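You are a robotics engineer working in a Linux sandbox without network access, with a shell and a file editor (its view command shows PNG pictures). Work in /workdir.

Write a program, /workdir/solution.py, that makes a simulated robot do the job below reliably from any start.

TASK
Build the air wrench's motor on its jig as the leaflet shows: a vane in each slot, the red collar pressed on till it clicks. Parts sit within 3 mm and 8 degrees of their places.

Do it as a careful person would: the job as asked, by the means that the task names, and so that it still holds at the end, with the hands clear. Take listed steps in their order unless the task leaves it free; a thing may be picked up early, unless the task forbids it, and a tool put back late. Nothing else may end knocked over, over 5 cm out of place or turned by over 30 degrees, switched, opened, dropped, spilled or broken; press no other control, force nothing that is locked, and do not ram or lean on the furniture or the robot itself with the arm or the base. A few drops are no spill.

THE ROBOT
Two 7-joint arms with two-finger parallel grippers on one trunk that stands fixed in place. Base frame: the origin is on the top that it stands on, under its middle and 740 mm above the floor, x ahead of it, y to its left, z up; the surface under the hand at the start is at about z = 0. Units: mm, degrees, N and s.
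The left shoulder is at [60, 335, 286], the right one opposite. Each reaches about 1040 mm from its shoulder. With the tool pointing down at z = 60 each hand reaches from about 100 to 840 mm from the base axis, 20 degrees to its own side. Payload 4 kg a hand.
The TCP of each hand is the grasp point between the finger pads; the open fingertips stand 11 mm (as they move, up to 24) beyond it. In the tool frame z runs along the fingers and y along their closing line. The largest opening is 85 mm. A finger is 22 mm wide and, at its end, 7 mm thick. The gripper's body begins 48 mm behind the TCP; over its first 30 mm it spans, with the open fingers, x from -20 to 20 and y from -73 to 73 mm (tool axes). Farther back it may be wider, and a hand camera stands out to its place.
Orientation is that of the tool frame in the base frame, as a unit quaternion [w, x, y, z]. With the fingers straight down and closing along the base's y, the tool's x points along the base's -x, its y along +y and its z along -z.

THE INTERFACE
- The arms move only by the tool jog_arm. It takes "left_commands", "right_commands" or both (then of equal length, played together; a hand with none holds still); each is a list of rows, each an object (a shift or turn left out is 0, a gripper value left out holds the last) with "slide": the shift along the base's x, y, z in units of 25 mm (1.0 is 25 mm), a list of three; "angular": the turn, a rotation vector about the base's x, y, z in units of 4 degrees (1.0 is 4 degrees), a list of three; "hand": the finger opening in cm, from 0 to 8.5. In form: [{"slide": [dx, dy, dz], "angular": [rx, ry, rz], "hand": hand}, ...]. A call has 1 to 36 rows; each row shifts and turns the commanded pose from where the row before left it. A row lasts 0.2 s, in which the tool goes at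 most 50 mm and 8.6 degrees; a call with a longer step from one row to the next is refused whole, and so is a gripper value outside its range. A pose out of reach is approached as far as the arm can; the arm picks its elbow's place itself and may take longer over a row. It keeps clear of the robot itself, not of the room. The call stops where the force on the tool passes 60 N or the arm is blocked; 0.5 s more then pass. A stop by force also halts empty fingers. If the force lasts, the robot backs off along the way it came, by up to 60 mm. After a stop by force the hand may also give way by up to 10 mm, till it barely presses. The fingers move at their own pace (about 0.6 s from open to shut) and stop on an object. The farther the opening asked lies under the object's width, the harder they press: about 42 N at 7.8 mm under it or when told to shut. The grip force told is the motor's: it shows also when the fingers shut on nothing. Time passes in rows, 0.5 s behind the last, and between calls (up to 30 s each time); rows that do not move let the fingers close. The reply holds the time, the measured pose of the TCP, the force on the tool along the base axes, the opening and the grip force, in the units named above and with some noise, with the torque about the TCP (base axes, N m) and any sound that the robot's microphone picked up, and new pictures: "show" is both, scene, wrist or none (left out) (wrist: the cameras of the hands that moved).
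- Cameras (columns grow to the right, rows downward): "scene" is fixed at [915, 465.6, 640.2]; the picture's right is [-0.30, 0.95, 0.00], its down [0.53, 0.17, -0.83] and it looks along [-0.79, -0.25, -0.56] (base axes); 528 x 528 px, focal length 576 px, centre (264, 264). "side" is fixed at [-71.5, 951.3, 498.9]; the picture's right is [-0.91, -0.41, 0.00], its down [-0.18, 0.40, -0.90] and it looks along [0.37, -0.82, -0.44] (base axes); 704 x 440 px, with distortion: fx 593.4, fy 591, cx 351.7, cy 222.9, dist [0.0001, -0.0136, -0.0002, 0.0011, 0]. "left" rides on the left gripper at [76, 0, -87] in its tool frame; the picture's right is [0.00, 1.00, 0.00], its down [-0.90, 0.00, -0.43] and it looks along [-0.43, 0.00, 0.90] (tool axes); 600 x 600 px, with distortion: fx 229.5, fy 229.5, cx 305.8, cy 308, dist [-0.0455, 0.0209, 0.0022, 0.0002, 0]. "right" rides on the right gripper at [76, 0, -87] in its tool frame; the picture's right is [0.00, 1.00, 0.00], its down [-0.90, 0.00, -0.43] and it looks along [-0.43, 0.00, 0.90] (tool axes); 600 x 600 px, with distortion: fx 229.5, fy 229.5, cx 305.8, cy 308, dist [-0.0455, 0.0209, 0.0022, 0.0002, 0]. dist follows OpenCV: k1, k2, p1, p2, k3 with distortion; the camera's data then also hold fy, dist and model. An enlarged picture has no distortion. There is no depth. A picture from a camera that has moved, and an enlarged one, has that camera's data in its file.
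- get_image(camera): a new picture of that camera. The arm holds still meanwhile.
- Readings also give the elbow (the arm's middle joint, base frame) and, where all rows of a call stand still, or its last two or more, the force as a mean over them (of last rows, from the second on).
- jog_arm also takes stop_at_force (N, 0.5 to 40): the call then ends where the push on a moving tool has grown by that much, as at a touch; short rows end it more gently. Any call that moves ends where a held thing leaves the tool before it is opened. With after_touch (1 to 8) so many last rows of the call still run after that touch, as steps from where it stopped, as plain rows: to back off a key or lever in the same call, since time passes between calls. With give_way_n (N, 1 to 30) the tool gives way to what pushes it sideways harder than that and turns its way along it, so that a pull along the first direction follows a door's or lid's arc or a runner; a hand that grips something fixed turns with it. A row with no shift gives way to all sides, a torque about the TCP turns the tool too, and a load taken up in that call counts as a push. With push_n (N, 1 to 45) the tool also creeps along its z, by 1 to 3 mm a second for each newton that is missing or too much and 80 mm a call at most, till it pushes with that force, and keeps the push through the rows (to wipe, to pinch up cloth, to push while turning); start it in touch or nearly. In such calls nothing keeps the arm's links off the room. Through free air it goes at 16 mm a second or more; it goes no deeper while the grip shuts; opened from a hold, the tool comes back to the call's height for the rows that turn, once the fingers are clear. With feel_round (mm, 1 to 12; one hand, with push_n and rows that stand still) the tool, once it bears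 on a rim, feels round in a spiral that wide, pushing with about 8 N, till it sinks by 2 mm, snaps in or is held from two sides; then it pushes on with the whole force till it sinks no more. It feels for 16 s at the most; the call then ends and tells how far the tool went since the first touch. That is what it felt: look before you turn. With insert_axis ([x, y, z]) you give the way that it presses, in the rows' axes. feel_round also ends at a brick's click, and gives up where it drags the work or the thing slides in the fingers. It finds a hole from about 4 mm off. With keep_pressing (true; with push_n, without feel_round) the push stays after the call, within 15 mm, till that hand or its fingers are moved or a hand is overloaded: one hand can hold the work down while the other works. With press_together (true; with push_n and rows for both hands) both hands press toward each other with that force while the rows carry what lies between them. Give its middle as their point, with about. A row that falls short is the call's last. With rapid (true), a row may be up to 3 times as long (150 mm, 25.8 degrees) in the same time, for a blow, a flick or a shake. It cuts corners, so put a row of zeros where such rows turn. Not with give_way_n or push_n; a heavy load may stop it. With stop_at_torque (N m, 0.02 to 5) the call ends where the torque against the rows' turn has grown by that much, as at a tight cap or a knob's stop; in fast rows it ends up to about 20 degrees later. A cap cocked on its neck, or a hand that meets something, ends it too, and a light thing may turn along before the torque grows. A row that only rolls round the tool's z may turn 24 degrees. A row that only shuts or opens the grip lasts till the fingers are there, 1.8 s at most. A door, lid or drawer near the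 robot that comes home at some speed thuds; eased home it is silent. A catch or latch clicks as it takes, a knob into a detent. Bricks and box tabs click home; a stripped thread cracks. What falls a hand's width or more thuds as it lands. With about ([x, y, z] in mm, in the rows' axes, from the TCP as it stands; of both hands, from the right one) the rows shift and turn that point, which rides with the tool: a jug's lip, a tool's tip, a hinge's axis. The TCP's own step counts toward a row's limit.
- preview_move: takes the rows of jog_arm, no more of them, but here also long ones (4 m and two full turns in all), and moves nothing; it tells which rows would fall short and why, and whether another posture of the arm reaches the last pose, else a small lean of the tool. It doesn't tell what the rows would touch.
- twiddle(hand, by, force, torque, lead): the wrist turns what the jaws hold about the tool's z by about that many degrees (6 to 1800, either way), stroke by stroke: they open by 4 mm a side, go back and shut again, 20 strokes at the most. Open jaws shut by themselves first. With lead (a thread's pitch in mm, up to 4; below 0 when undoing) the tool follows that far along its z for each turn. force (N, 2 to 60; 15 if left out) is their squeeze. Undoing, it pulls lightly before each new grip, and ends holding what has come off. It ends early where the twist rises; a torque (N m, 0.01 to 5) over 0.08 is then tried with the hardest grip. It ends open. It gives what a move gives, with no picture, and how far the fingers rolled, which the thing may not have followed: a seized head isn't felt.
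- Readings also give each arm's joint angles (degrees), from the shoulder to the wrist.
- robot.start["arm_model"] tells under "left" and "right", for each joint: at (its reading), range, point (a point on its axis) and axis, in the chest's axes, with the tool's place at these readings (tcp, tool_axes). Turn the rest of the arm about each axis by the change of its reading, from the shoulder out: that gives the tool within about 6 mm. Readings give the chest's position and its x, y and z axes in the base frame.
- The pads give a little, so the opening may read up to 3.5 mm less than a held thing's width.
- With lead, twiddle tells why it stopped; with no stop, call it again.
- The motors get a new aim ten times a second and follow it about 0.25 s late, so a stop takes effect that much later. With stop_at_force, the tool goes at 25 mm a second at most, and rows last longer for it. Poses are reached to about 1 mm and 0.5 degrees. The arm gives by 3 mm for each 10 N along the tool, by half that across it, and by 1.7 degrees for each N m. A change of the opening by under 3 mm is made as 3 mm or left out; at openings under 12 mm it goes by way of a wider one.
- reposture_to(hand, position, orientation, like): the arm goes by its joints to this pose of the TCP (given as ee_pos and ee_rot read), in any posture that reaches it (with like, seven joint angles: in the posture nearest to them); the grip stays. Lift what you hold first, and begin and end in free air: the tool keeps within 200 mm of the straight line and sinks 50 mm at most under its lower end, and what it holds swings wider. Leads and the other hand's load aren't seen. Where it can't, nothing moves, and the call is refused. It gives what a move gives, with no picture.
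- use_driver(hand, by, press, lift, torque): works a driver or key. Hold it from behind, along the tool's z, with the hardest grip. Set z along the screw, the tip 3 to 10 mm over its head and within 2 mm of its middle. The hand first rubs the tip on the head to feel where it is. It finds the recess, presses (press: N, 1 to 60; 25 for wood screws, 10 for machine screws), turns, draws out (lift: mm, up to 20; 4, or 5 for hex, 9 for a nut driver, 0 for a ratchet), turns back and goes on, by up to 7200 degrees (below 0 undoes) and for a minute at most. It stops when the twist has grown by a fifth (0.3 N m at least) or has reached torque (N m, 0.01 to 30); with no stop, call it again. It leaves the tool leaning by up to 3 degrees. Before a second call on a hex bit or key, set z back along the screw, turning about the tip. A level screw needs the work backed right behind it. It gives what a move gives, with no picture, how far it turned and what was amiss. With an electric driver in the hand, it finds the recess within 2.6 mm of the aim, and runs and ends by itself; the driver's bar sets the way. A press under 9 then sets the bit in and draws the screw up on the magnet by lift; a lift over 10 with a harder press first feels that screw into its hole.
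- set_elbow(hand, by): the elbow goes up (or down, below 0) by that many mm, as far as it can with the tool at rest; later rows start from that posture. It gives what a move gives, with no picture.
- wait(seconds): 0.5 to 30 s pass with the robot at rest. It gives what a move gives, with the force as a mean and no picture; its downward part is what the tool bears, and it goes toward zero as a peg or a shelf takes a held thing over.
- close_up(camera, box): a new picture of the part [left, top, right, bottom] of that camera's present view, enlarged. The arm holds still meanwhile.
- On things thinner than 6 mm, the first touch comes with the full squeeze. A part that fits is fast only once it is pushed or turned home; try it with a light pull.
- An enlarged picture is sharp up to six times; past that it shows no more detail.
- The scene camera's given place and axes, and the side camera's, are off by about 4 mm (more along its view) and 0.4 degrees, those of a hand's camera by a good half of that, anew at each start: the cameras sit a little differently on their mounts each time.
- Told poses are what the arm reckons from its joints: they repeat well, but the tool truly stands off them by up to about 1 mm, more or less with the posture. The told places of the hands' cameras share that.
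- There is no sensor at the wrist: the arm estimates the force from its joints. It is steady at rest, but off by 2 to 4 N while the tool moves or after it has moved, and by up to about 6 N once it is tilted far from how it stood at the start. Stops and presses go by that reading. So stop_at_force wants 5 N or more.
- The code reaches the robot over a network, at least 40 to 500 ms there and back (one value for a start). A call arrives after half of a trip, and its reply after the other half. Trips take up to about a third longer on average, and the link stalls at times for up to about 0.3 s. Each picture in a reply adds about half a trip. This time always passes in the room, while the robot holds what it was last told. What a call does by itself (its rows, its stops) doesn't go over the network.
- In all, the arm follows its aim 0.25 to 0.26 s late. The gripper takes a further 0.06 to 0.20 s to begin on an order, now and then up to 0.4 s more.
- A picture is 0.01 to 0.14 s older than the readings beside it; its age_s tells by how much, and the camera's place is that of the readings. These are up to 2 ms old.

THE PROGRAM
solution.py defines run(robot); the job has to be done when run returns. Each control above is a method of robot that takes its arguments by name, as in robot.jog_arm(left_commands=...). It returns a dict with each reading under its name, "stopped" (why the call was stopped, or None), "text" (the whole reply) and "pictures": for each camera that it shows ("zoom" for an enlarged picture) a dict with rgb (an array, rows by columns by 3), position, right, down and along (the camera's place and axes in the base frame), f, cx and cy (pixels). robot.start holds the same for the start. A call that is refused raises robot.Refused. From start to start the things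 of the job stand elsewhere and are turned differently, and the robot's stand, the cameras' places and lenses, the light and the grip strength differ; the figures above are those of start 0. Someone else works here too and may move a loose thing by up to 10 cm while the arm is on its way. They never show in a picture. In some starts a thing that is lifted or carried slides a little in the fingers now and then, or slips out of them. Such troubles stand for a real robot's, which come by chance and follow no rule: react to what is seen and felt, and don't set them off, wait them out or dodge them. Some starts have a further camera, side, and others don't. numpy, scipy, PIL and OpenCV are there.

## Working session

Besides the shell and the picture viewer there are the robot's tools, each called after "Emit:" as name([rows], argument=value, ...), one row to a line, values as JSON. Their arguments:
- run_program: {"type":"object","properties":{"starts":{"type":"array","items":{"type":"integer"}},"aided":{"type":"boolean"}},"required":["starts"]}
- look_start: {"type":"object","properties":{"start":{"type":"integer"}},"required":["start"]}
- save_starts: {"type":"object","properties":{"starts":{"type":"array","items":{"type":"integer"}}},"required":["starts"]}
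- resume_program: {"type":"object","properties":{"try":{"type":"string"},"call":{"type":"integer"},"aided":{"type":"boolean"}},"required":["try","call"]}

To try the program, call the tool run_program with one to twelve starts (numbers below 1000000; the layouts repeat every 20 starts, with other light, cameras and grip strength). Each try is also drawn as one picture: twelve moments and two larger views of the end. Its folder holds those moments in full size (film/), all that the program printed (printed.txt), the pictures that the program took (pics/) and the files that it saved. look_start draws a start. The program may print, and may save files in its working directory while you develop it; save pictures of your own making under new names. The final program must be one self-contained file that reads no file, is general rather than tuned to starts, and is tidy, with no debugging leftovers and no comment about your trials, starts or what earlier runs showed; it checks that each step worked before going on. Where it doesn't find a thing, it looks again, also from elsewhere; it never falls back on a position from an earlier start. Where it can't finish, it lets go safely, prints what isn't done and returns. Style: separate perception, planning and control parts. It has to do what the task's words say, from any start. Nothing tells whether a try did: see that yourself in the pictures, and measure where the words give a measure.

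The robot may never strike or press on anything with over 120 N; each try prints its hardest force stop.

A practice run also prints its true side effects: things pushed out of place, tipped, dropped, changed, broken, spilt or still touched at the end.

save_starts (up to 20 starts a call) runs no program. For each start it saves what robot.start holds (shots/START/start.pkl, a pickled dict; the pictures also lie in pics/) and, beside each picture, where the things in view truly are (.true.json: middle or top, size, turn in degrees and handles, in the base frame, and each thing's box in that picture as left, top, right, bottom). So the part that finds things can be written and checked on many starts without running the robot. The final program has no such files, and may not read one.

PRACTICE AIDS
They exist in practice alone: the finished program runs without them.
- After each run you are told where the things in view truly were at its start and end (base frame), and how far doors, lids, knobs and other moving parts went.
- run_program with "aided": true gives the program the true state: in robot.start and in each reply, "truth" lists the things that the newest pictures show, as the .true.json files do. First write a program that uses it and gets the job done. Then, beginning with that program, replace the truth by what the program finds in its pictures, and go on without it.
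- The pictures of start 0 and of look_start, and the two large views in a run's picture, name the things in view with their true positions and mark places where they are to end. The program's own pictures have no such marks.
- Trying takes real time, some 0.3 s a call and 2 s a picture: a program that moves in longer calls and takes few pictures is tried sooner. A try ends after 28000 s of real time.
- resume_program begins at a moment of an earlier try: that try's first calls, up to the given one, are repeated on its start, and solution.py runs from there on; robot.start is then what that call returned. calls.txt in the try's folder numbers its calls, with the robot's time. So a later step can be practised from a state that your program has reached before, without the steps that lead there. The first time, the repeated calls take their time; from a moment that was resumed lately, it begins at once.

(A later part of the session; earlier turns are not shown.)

View /workdir/v/sheet0.png

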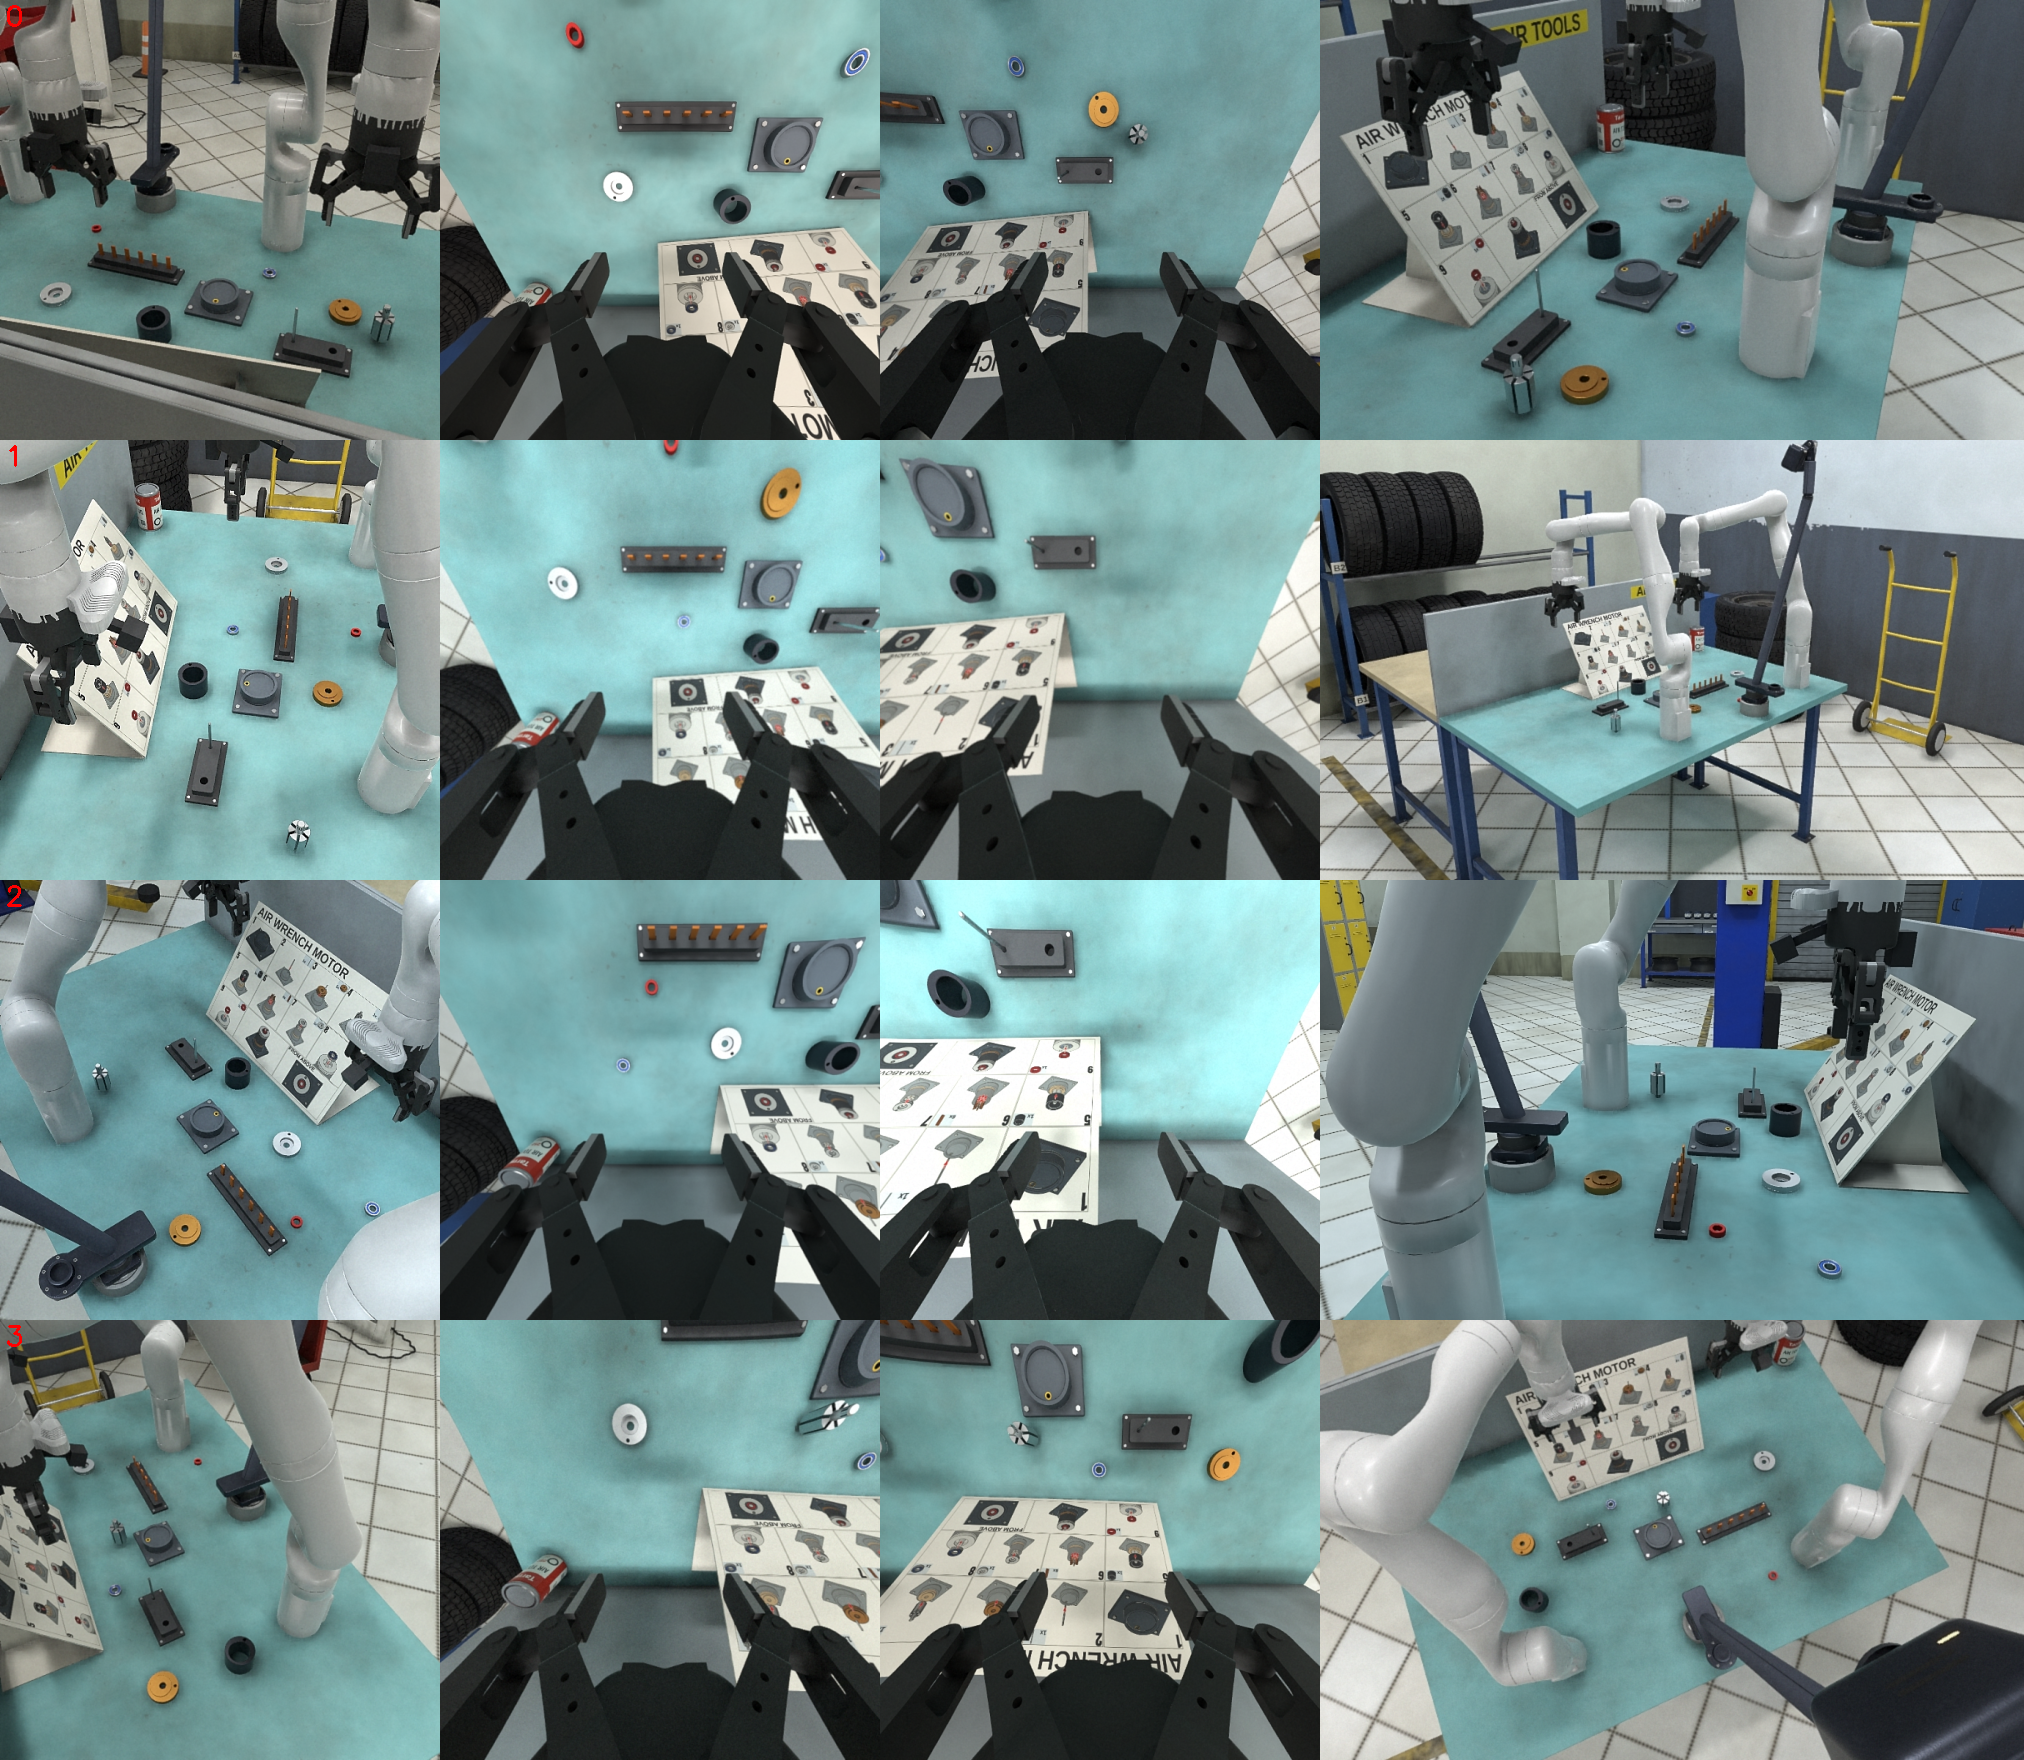

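View /workdir/v/sheet3.png

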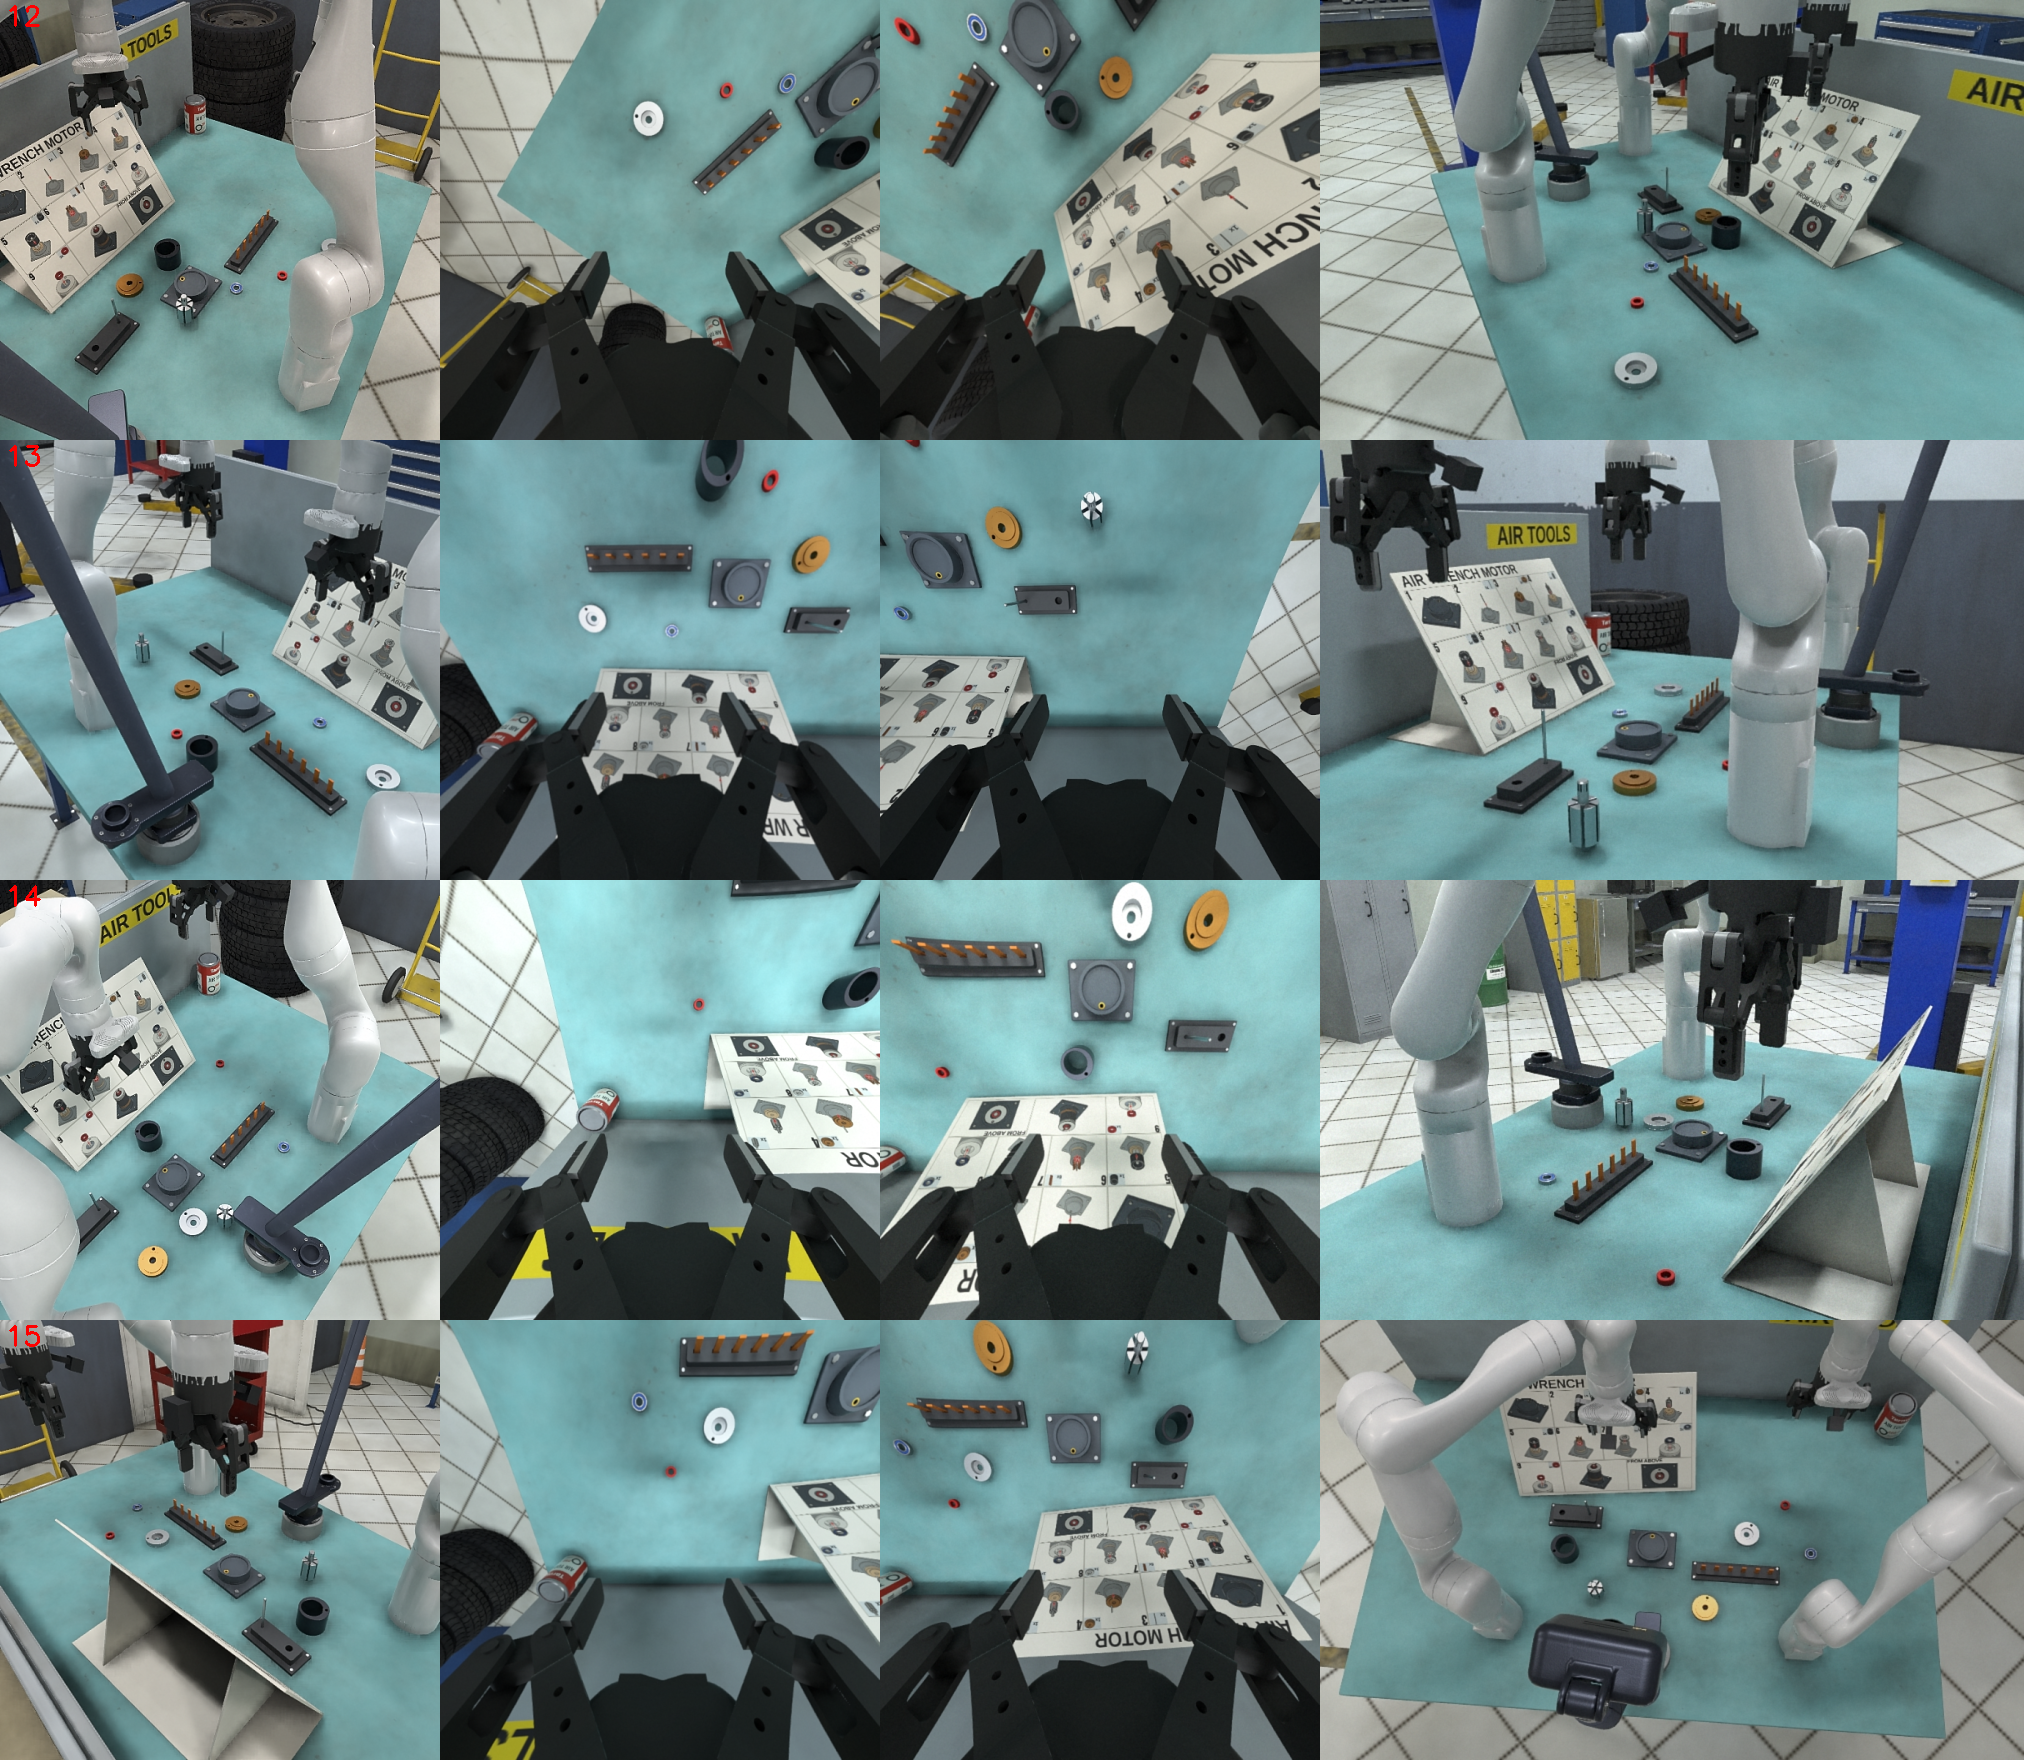

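View /workdir/v/sheet4.png

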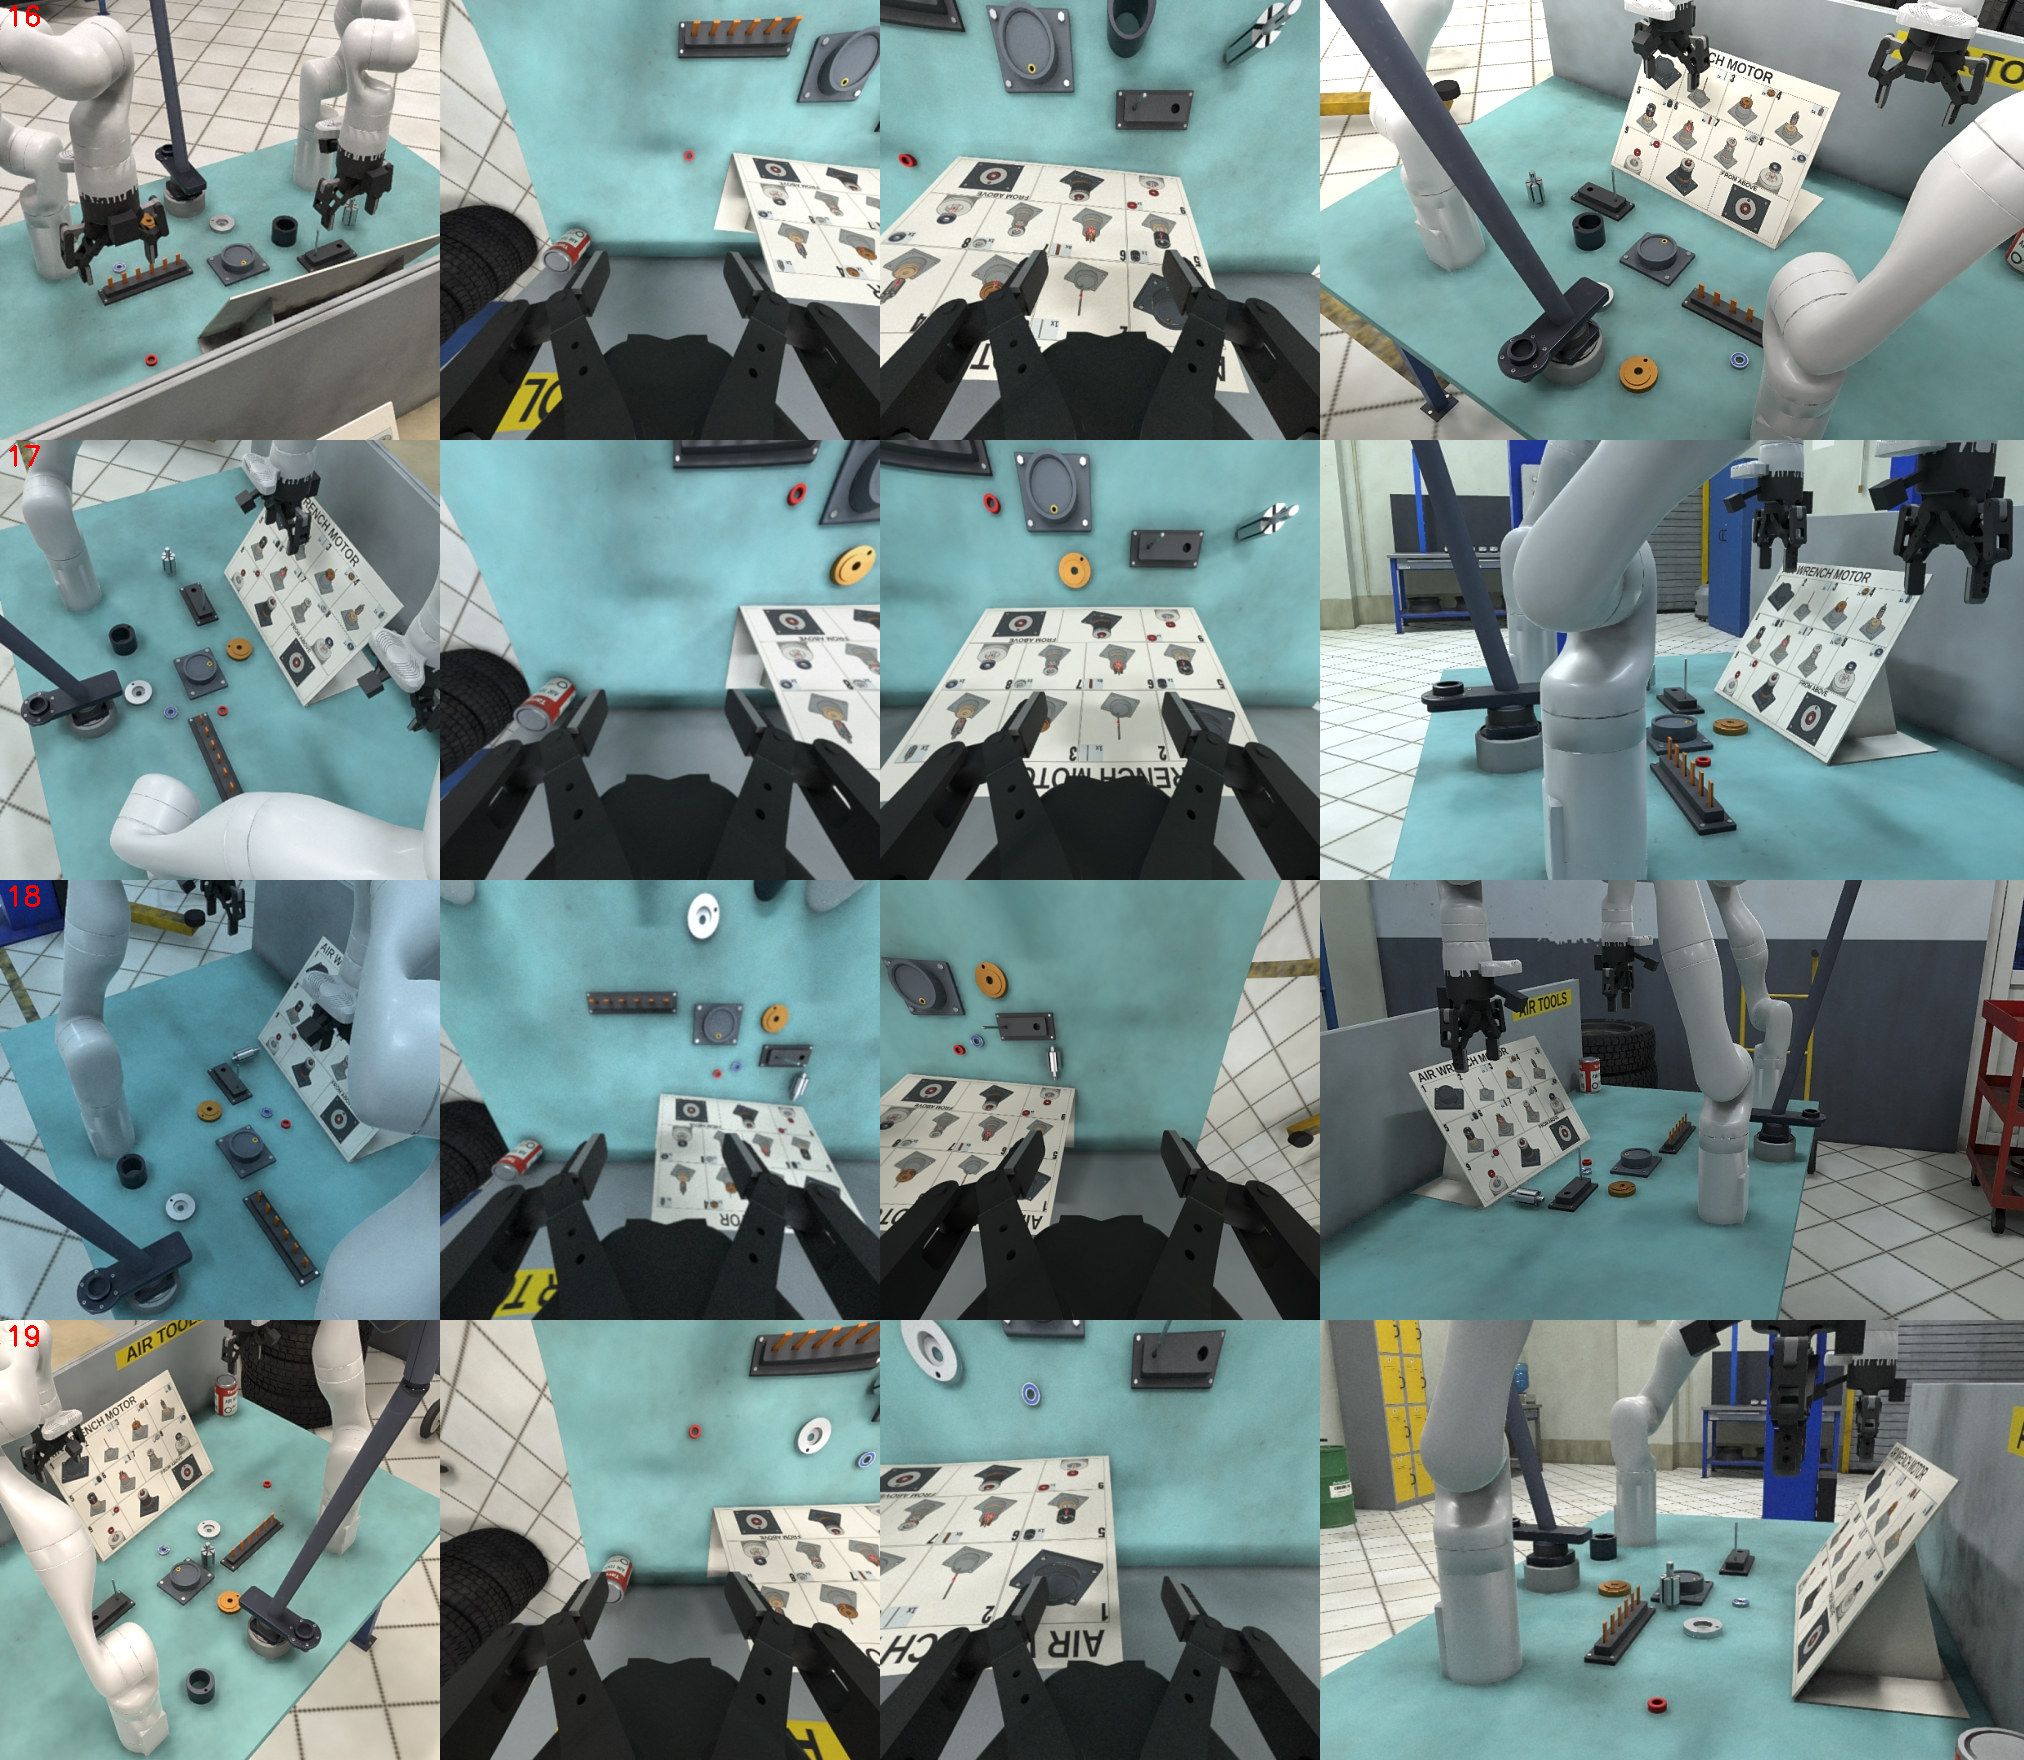

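```bash
cd /workdir; cat > solution.py <<'E'
import numpy as np, cv2
def run(robot):
    print(robot.start['text'])
    # side camera start 16
    for i,b in enumerate([[480,80,620,220],[600,90,740,230],[690,100,830,240],[460,180,600,320],[570,200,710,340],[660,220,800,360]]):
        b=[int(v*704/704) for v in b]
    r=robot.close_up(camera='side',box=[280,40,520,280])
    print(r['text']); print({k:(v if k!='rgb' else v.shape) for k,v in r['pictures']['zoom'].items()})
    for y in range(3):
        for x in range(3):
            l=300+x*70; t=50+y*65
            robot.close_up(camera='side',box=[l-10*y,t,l+85-10*y,t+85])
E
```

```text
(no output)
```

Emit:
run_program(starts=[16])

```text
start 16: the program ran to its end; ended at 4 s after 10 calls; force stops 0; side effects: none; picture: runs/002_start16/film.png
truly, at the start (base frame, mm): long dowel middle [315.0, 160.0, 54.0], turned -90.0 degrees; bronze end plate middle [29.0, -106.0, 8.0], turned -81.0 degrees; slotted rotor middle [244.0, 307.0, 40.0], turned 84.0 degrees; motor cylinder middle [217.0, 146.0, 24.0], turned 70.0 degrees; fibre vane middle [200.0, -110.0, 30.0], turned -90.0 degrees; fibre vane middle [200.0, -140.0, 30.0], turned -90.0 degrees; fibre vane middle [200.0, -170.0, 30.0], turned -90.0 degrees; fibre vane middle [200.0, -200.0, 30.0], turned -90.0 degrees; fibre vane middle [200.0, -230.0, 30.0], turned -90.0 degrees; fibre vane middle [200.0, -260.0, 30.0], turned -90.0 degrees; alloy end plate middle [111.0, 43.0, 6.0], turned 133.0 degrees; rotor bearing middle [135.0, -220.0, 4.0], turned 144.0 degrees; snap collar middle [391.0, -255.0, 5.0], turned 24.0 degrees; leaflet middle [500.0, 42.0, 133.0], turned -96.0 degrees; tool oil tin middle [607.0, -550.0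, 55.0], turned -76.0 degrees
truly, at the end (base frame, mm): long dowel middle [315.0, 160.0, 54.0], turned -90.0 degrees; bronze end plate middle [29.0, -106.0, 8.0], turned -81.0 degrees; slotted rotor middle [244.0, 307.0, 40.0], turned 84.0 degrees; motor cylinder middle [217.0, 146.0, 24.0], turned 70.0 degrees; fibre vane middle [200.0, -110.0, 30.0], turned -90.0 degrees; fibre vane middle [200.0, -140.0, 30.0], turned -90.0 degrees; fibre vane middle [200.0, -170.0, 30.0], turned -90.0 degrees; fibre vane middle [200.0, -200.0, 30.0], turned -90.0 degrees; fibre vane middle [200.0, -230.0, 30.0], turned -90.0 degrees; fibre vane middle [200.0, -260.0, 30.0], turned -90.0 degrees; alloy end plate middle [111.0, 43.0, 6.0], turned 133.0 degrees; rotor bearing middle [135.0, -220.0, 4.0], turned 144.0 degrees; snap collar middle [391.0, -255.0, 5.0], turned 24.0 degrees; leaflet middle [500.0, 42.0, 133.0], turned -96.0 degrees; tool oil tin middle [607.0, -550.0, 55.0], turned -76.0 degrees
t: 0.0
left_ee_pos: [446.1, 114.1, 247.2]
left_ee_rot: [0.0, 0.0, 1.0, 0.0]
left_wrist_force: [0.0, -0.1, 0.0]
left_ft_torque: [0.01, -0.01, 0.01]
left_gripper_width: 85.2
left_grasp_force: 0.0
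left_joint angles: [7.7, 24.5, -31.2, 90.7, 13.3, 68.6, 138.5]
left_elbow: [230.1, 313.1, 670.1]
right_ee_pos: [450.3, -305.1, 319.9]
right_ee_rot: [0.001, 0.001, 1.0, -0.001]
right_wrist_force: [0.3, 0.0, 0.1]
right_ft_torque: [0.0, 0.06, 0.0]
right_gripper_width: 85.2
right_grasp_force: 0.0
right_joint angles: [-47.1, 35.4, -87.3, 89.6, 35.5, 88.8, 139.4]
right_elbow: [214.0, -512.9, 631.9]
chest position: [0.0, -0.1, 285.8]
chest axes: [[1.0, 0.0, 0.0], [0.0, 1.0, 0.0], [0.0, 0.0, 1.0]]
1.83 times; it has an f, cx and cy of its own
{'position': array([-328. , -407. ,  740.5]), 'right': array([ 0.551 , -0.8345,  0.    ]), 'down': array([-0.5666, -0.3741, -0.7342]), 'along': array([ 0.6127,  0.4045, -0.679 ]), 'f': 1025.4, 'cx': 263.7, 'cy': 336.4, 'age_s': 0.105, 'rgb': (442, 704, 3)}
```

```bash
cd /workdir; ls runs/002_start16 runs/002_start16/pics; cat runs/002_start16/calls.txt
```

```text
runs/002_start16:
calls.txt
film
film.png
pics
printed.txt
solution.py

runs/002_start16/pics:
000_left.json
000_left.png
000_right.json
000_right.png
000_scene.json
000_scene.png
000_side.json
000_side.png
001_zoom.json
001_zoom.png
002_zoom.json
002_zoom.png
003_zoom.json
003_zoom.png
004_zoom.json
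004_zoom.png
005_zoom.json
005_zoom.png
006_zoom.json
006_zoom.png
007_zoom.json
007_zoom.png
008_zoom.json
008_zoom.png
009_zoom.json
009_zoom.png
010_zoom.json
010_zoom.png
1 0.2 s close_up
2 0.6 s close_up
3 1.0 s close_up
4 1.4 s close_up
5 1.8 s close_up
6 2.2 s close_up
7 2.6 s close_up
8 3.1 s close_up
9 3.5 s close_up
10 3.9 s close_up
```

View /workdir/runs/002_start16/pics/001_zoom.png

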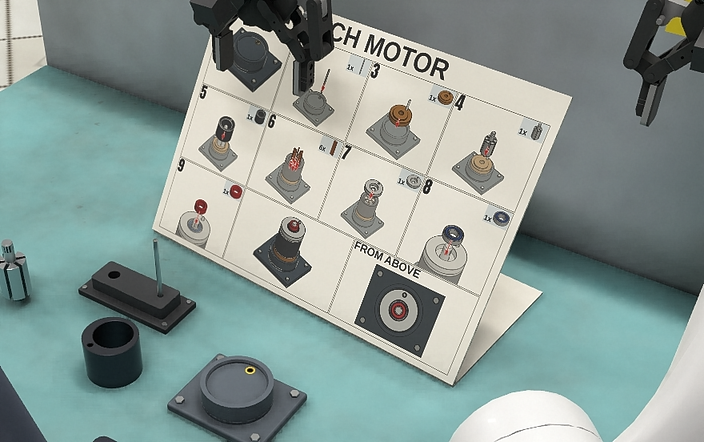

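```bash
cd /workdir; ls -la --time-style=full-iso shots/*/start.pkl | awk '{print $7,$9}' | sort | sed -n '1p;2p;$p'; ls -la --time-style=full-iso runs/002_start16 solution.py v
```

```text
19:07:51.710961336 shots/0/start.pkl
19:07:52.047779935 shots/1/start.pkl
19:10:08.754967117 shots/19/start.pkl
-rw-r--r-- 1 agent agent  587 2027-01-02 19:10:54.511278273 +0000 solution.py

runs/002_start16:
total 696
drwxr-xr-x 4 agent agent   4096 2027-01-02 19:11:20.506970143 +0000 .
drwxr-xr-x 3 agent agent   4096 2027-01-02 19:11:08.590969640 +0000 ..
-rw-r--r-- 1 agent agent    171 1970-01-01 00:00:00.000000000 +0000 calls.txt
drwxr-xr-x 2 agent agent   4096 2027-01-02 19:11:20.498970143 +0000 film
-rw-r--r-- 1 agent agent 681772 1970-01-01 00:00:00.000000000 +0000 film.png
drwxr-xr-x 2 agent agent   4096 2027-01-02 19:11:15.656730677 +0000 pics
-rw-r--r-- 1 agent agent    992 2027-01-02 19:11:09.730969689 +0000 printed.txt
-rw-r--r-- 1 agent agent    587 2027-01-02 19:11:08.599716079 +0000 solution.py

v:
total 25204
drwxr-xr-x 2 agent agent    4096 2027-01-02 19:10:31.030968056 +0000 .
drwxr-xr-x 7 agent agent    4096 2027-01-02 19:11:08.590969640 +0000 ..
-rw-r--r-- 1 agent agent 5242992 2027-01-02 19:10:29.862968007 +0000 sheet0.png
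-rw-r--r-- 1 agent agent 5148198 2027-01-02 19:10:30.198968021 +0000 sheet1.png
-rw-r--r-- 1 agent agent 5112728 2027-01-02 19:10:30.530968035 +0000 sheet2.png
-rw-r--r-- 1 agent agent 5109808 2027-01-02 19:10:30.846968048 +0000 sheet3.png
-rw-r--r-- 1 agent agent 5173568 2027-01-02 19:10:31.174968062 +0000 sheet4.png
```

```bash
cd /workdir; python3 -c "
import cv2,numpy as np
ims=[cv2.imread(f'runs/002_start16/pics/{i:03d}_zoom.png') for i in range(2,11)]
print(ims[0].shape)
ims=[im[:,80:-80] for im in ims]
cv2.imwrite('v/a.png',np.vstack([np.hstack(ims[3*i:3*i+3]) for i in range(3)]))"
```

```text
(442, 704, 3)
```

View /workdir/v/a.png

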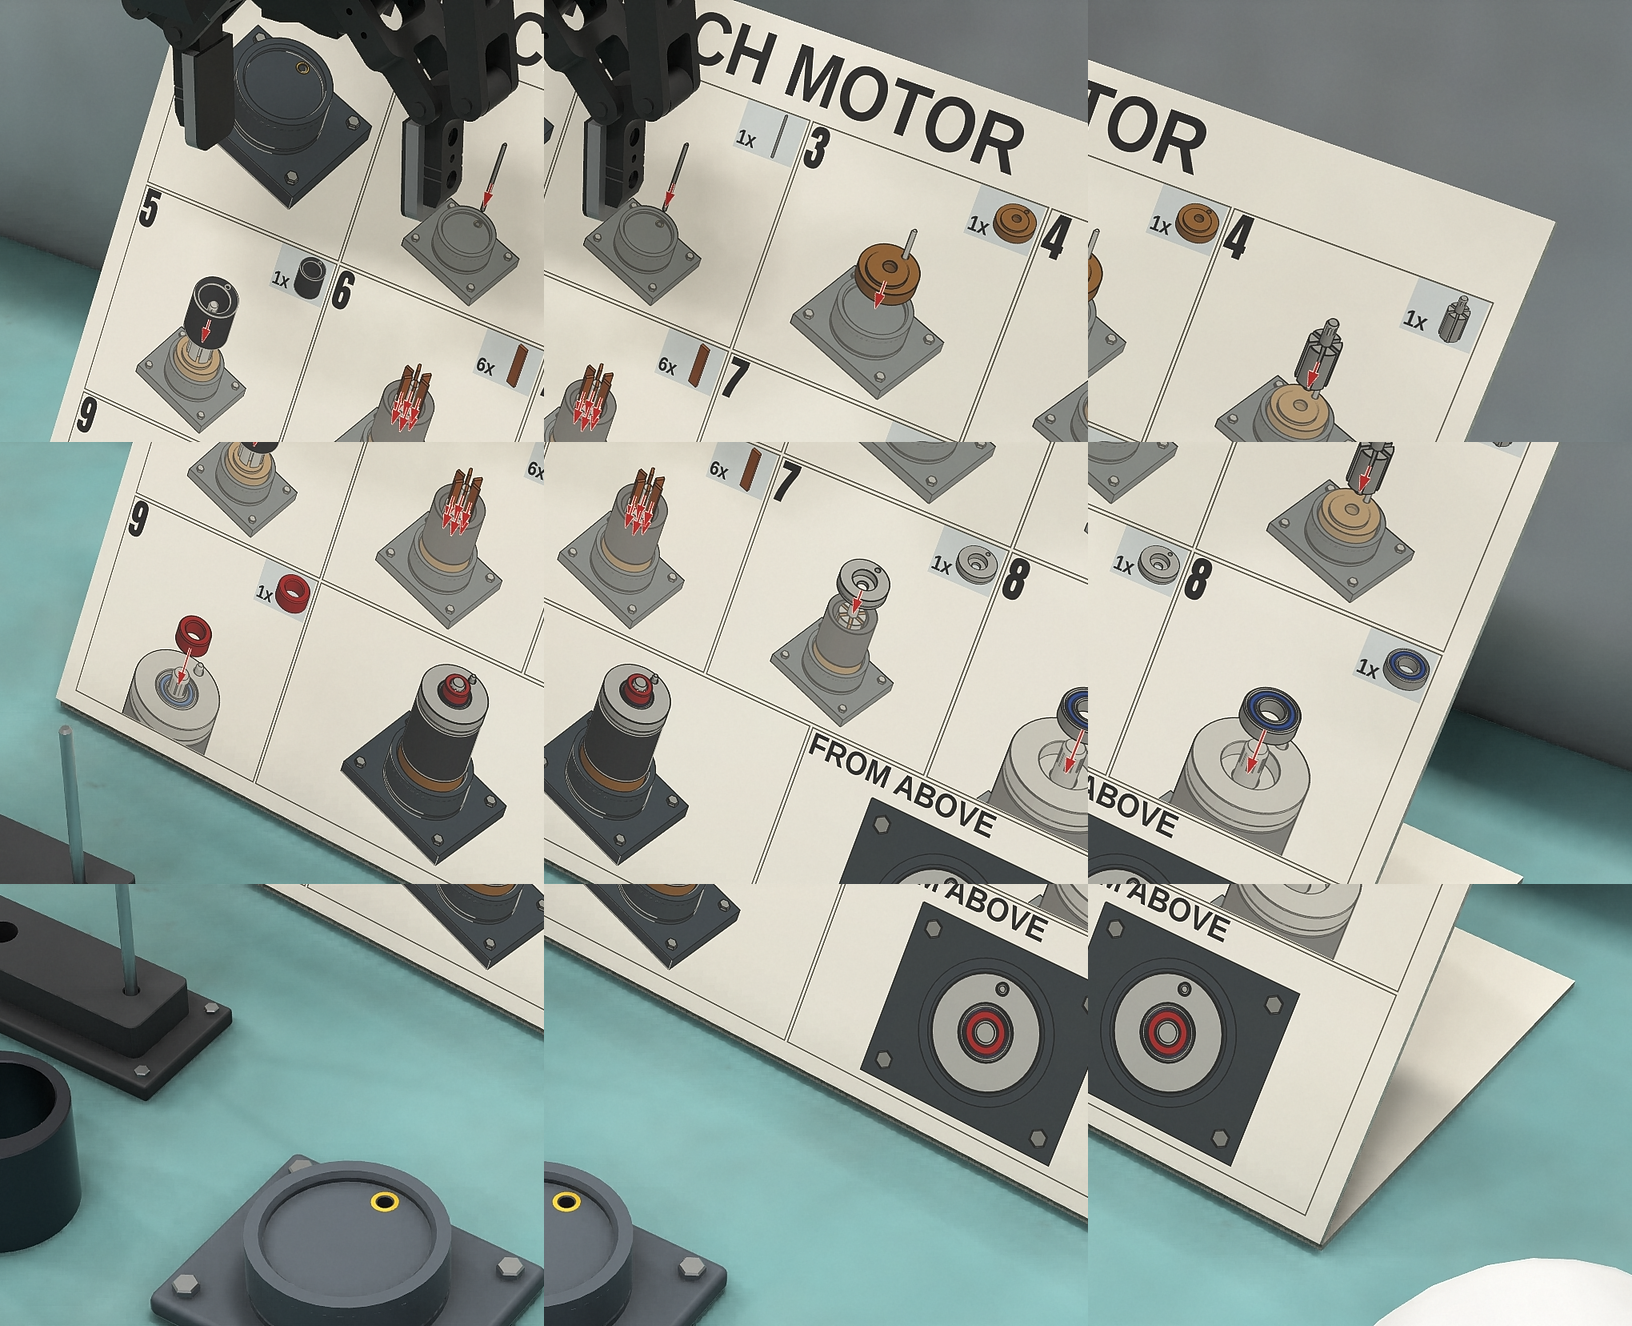

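```bash
cd /workdir
cat > explore.py <<'E'
import numpy as np, cv2, pickle
from scipy.spatial.transform import Rotation as Rot
def down(yaw): return Rot.from_euler('z',yaw,degrees=True)*Rot.from_quat([0,1,0,0])
def q2r(q): return Rot.from_quat([q[1],q[2],q[3],q[0]])
class Arm:
    def __init__(s,robot,name):
        s.r=robot; s.n=name; s.last=robot.start
    @property
    def p(s): return np.array(s.last[s.n+'_ee_pos'])
    @property
    def R(s): return q2r(s.last[s.n+'_ee_rot'])
    def go(s,p,R=None,hand=None,step=40,**kw):
        R=R or s.R
        d=np.array(p,float)-s.p; w=(R*s.R.inv()).as_rotvec(degrees=True)
        n=max(1,int(np.ceil(max(np.linalg.norm(d)/step,np.linalg.norm(w)/8))))
        row={'slide':list(d/n/25),'angular':list(w/n/4)}
        if hand is not None: row['hand']=hand/10
        s.last=s.r.jog_arm(**{s.n+'_commands':[row]*n},**kw)
        print('go',np.round(p,1),'err',np.round(s.p-p,2),np.round((R*s.R.inv()).as_rotvec(degrees=True),2),s.last['stopped'],s.last[s.n+'_wrist_force'],s.last[s.n+'_joint angles'],s.last['t'])
        return s.last
    def zoom(s,P,size):
        R=s.R; c=s.p+R.apply([76,0,-87]); d=R.inv().apply(np.array(P)-c)
        x=d[1]; y=d@[-0.903,0,-0.43]; z=d@[-0.43,0,0.903]
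        u=305.8+229.5*x/z; v=308+229.5*y/z; h=229.5*size/2/z
        return s.r.close_up(camera=s.n,box=[int(u-h),int(v-h),int(u+h),int(v+h)])
E
cat explore.py > solution.py; cat >> solution.py <<'E'
def run(robot):
    print(robot.start['truth'][:2])
    L=Arm(robot,'left'); Rr=Arm(robot,'right')
    def look(A,P,size,yaw=0,zt=None):
        P=np.array(P,float); R=down(yaw); fwd=Rot.from_euler('z',yaw,degrees=True).apply([1,0,0])
        z=zt or P[2]+30
        A.go([*A.p[:2],150]); A.go([*(P+76*fwd)[:2],150],R); A.go([*(P+76*fwd)[:2],z],R)
        r=A.zoom(P,size); 
        A.go([*A.p[:2],P[2]+35]);A.go([*(P-20*fwd)[:2],P[2]+35],R)
        r=A.zoom(P,size)
        return r
    L.go([350,486,250])
    r=look(L,[252,486,15],75); print(r['text'],r.keys(), {k:v for k,v in r['pictures']['zoom'].items() if k!='rgb'}); print(L.last['text'], L.last.keys())
    look(L,[296,549,70],70)
    look(L,[365,410,90],50)
    look(L,[365,450,30],110,zt=130)
    look(L,[185,331,8],45,yaw=-60)
    look(L,[290,250,30],110)
    L.go([*L.p[:2],250]); L.go([350,500,250])
    Rr.go([350,47,200])
    look(Rr,[403,177,47],80,yaw=-90)
    look(Rr,[250,20,51],60)
    look(Rr,[368,-44,12],75,yaw=-60)
    look(Rr,[150,-83,9],45,yaw=60)
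E
```

```text
(no output)
```

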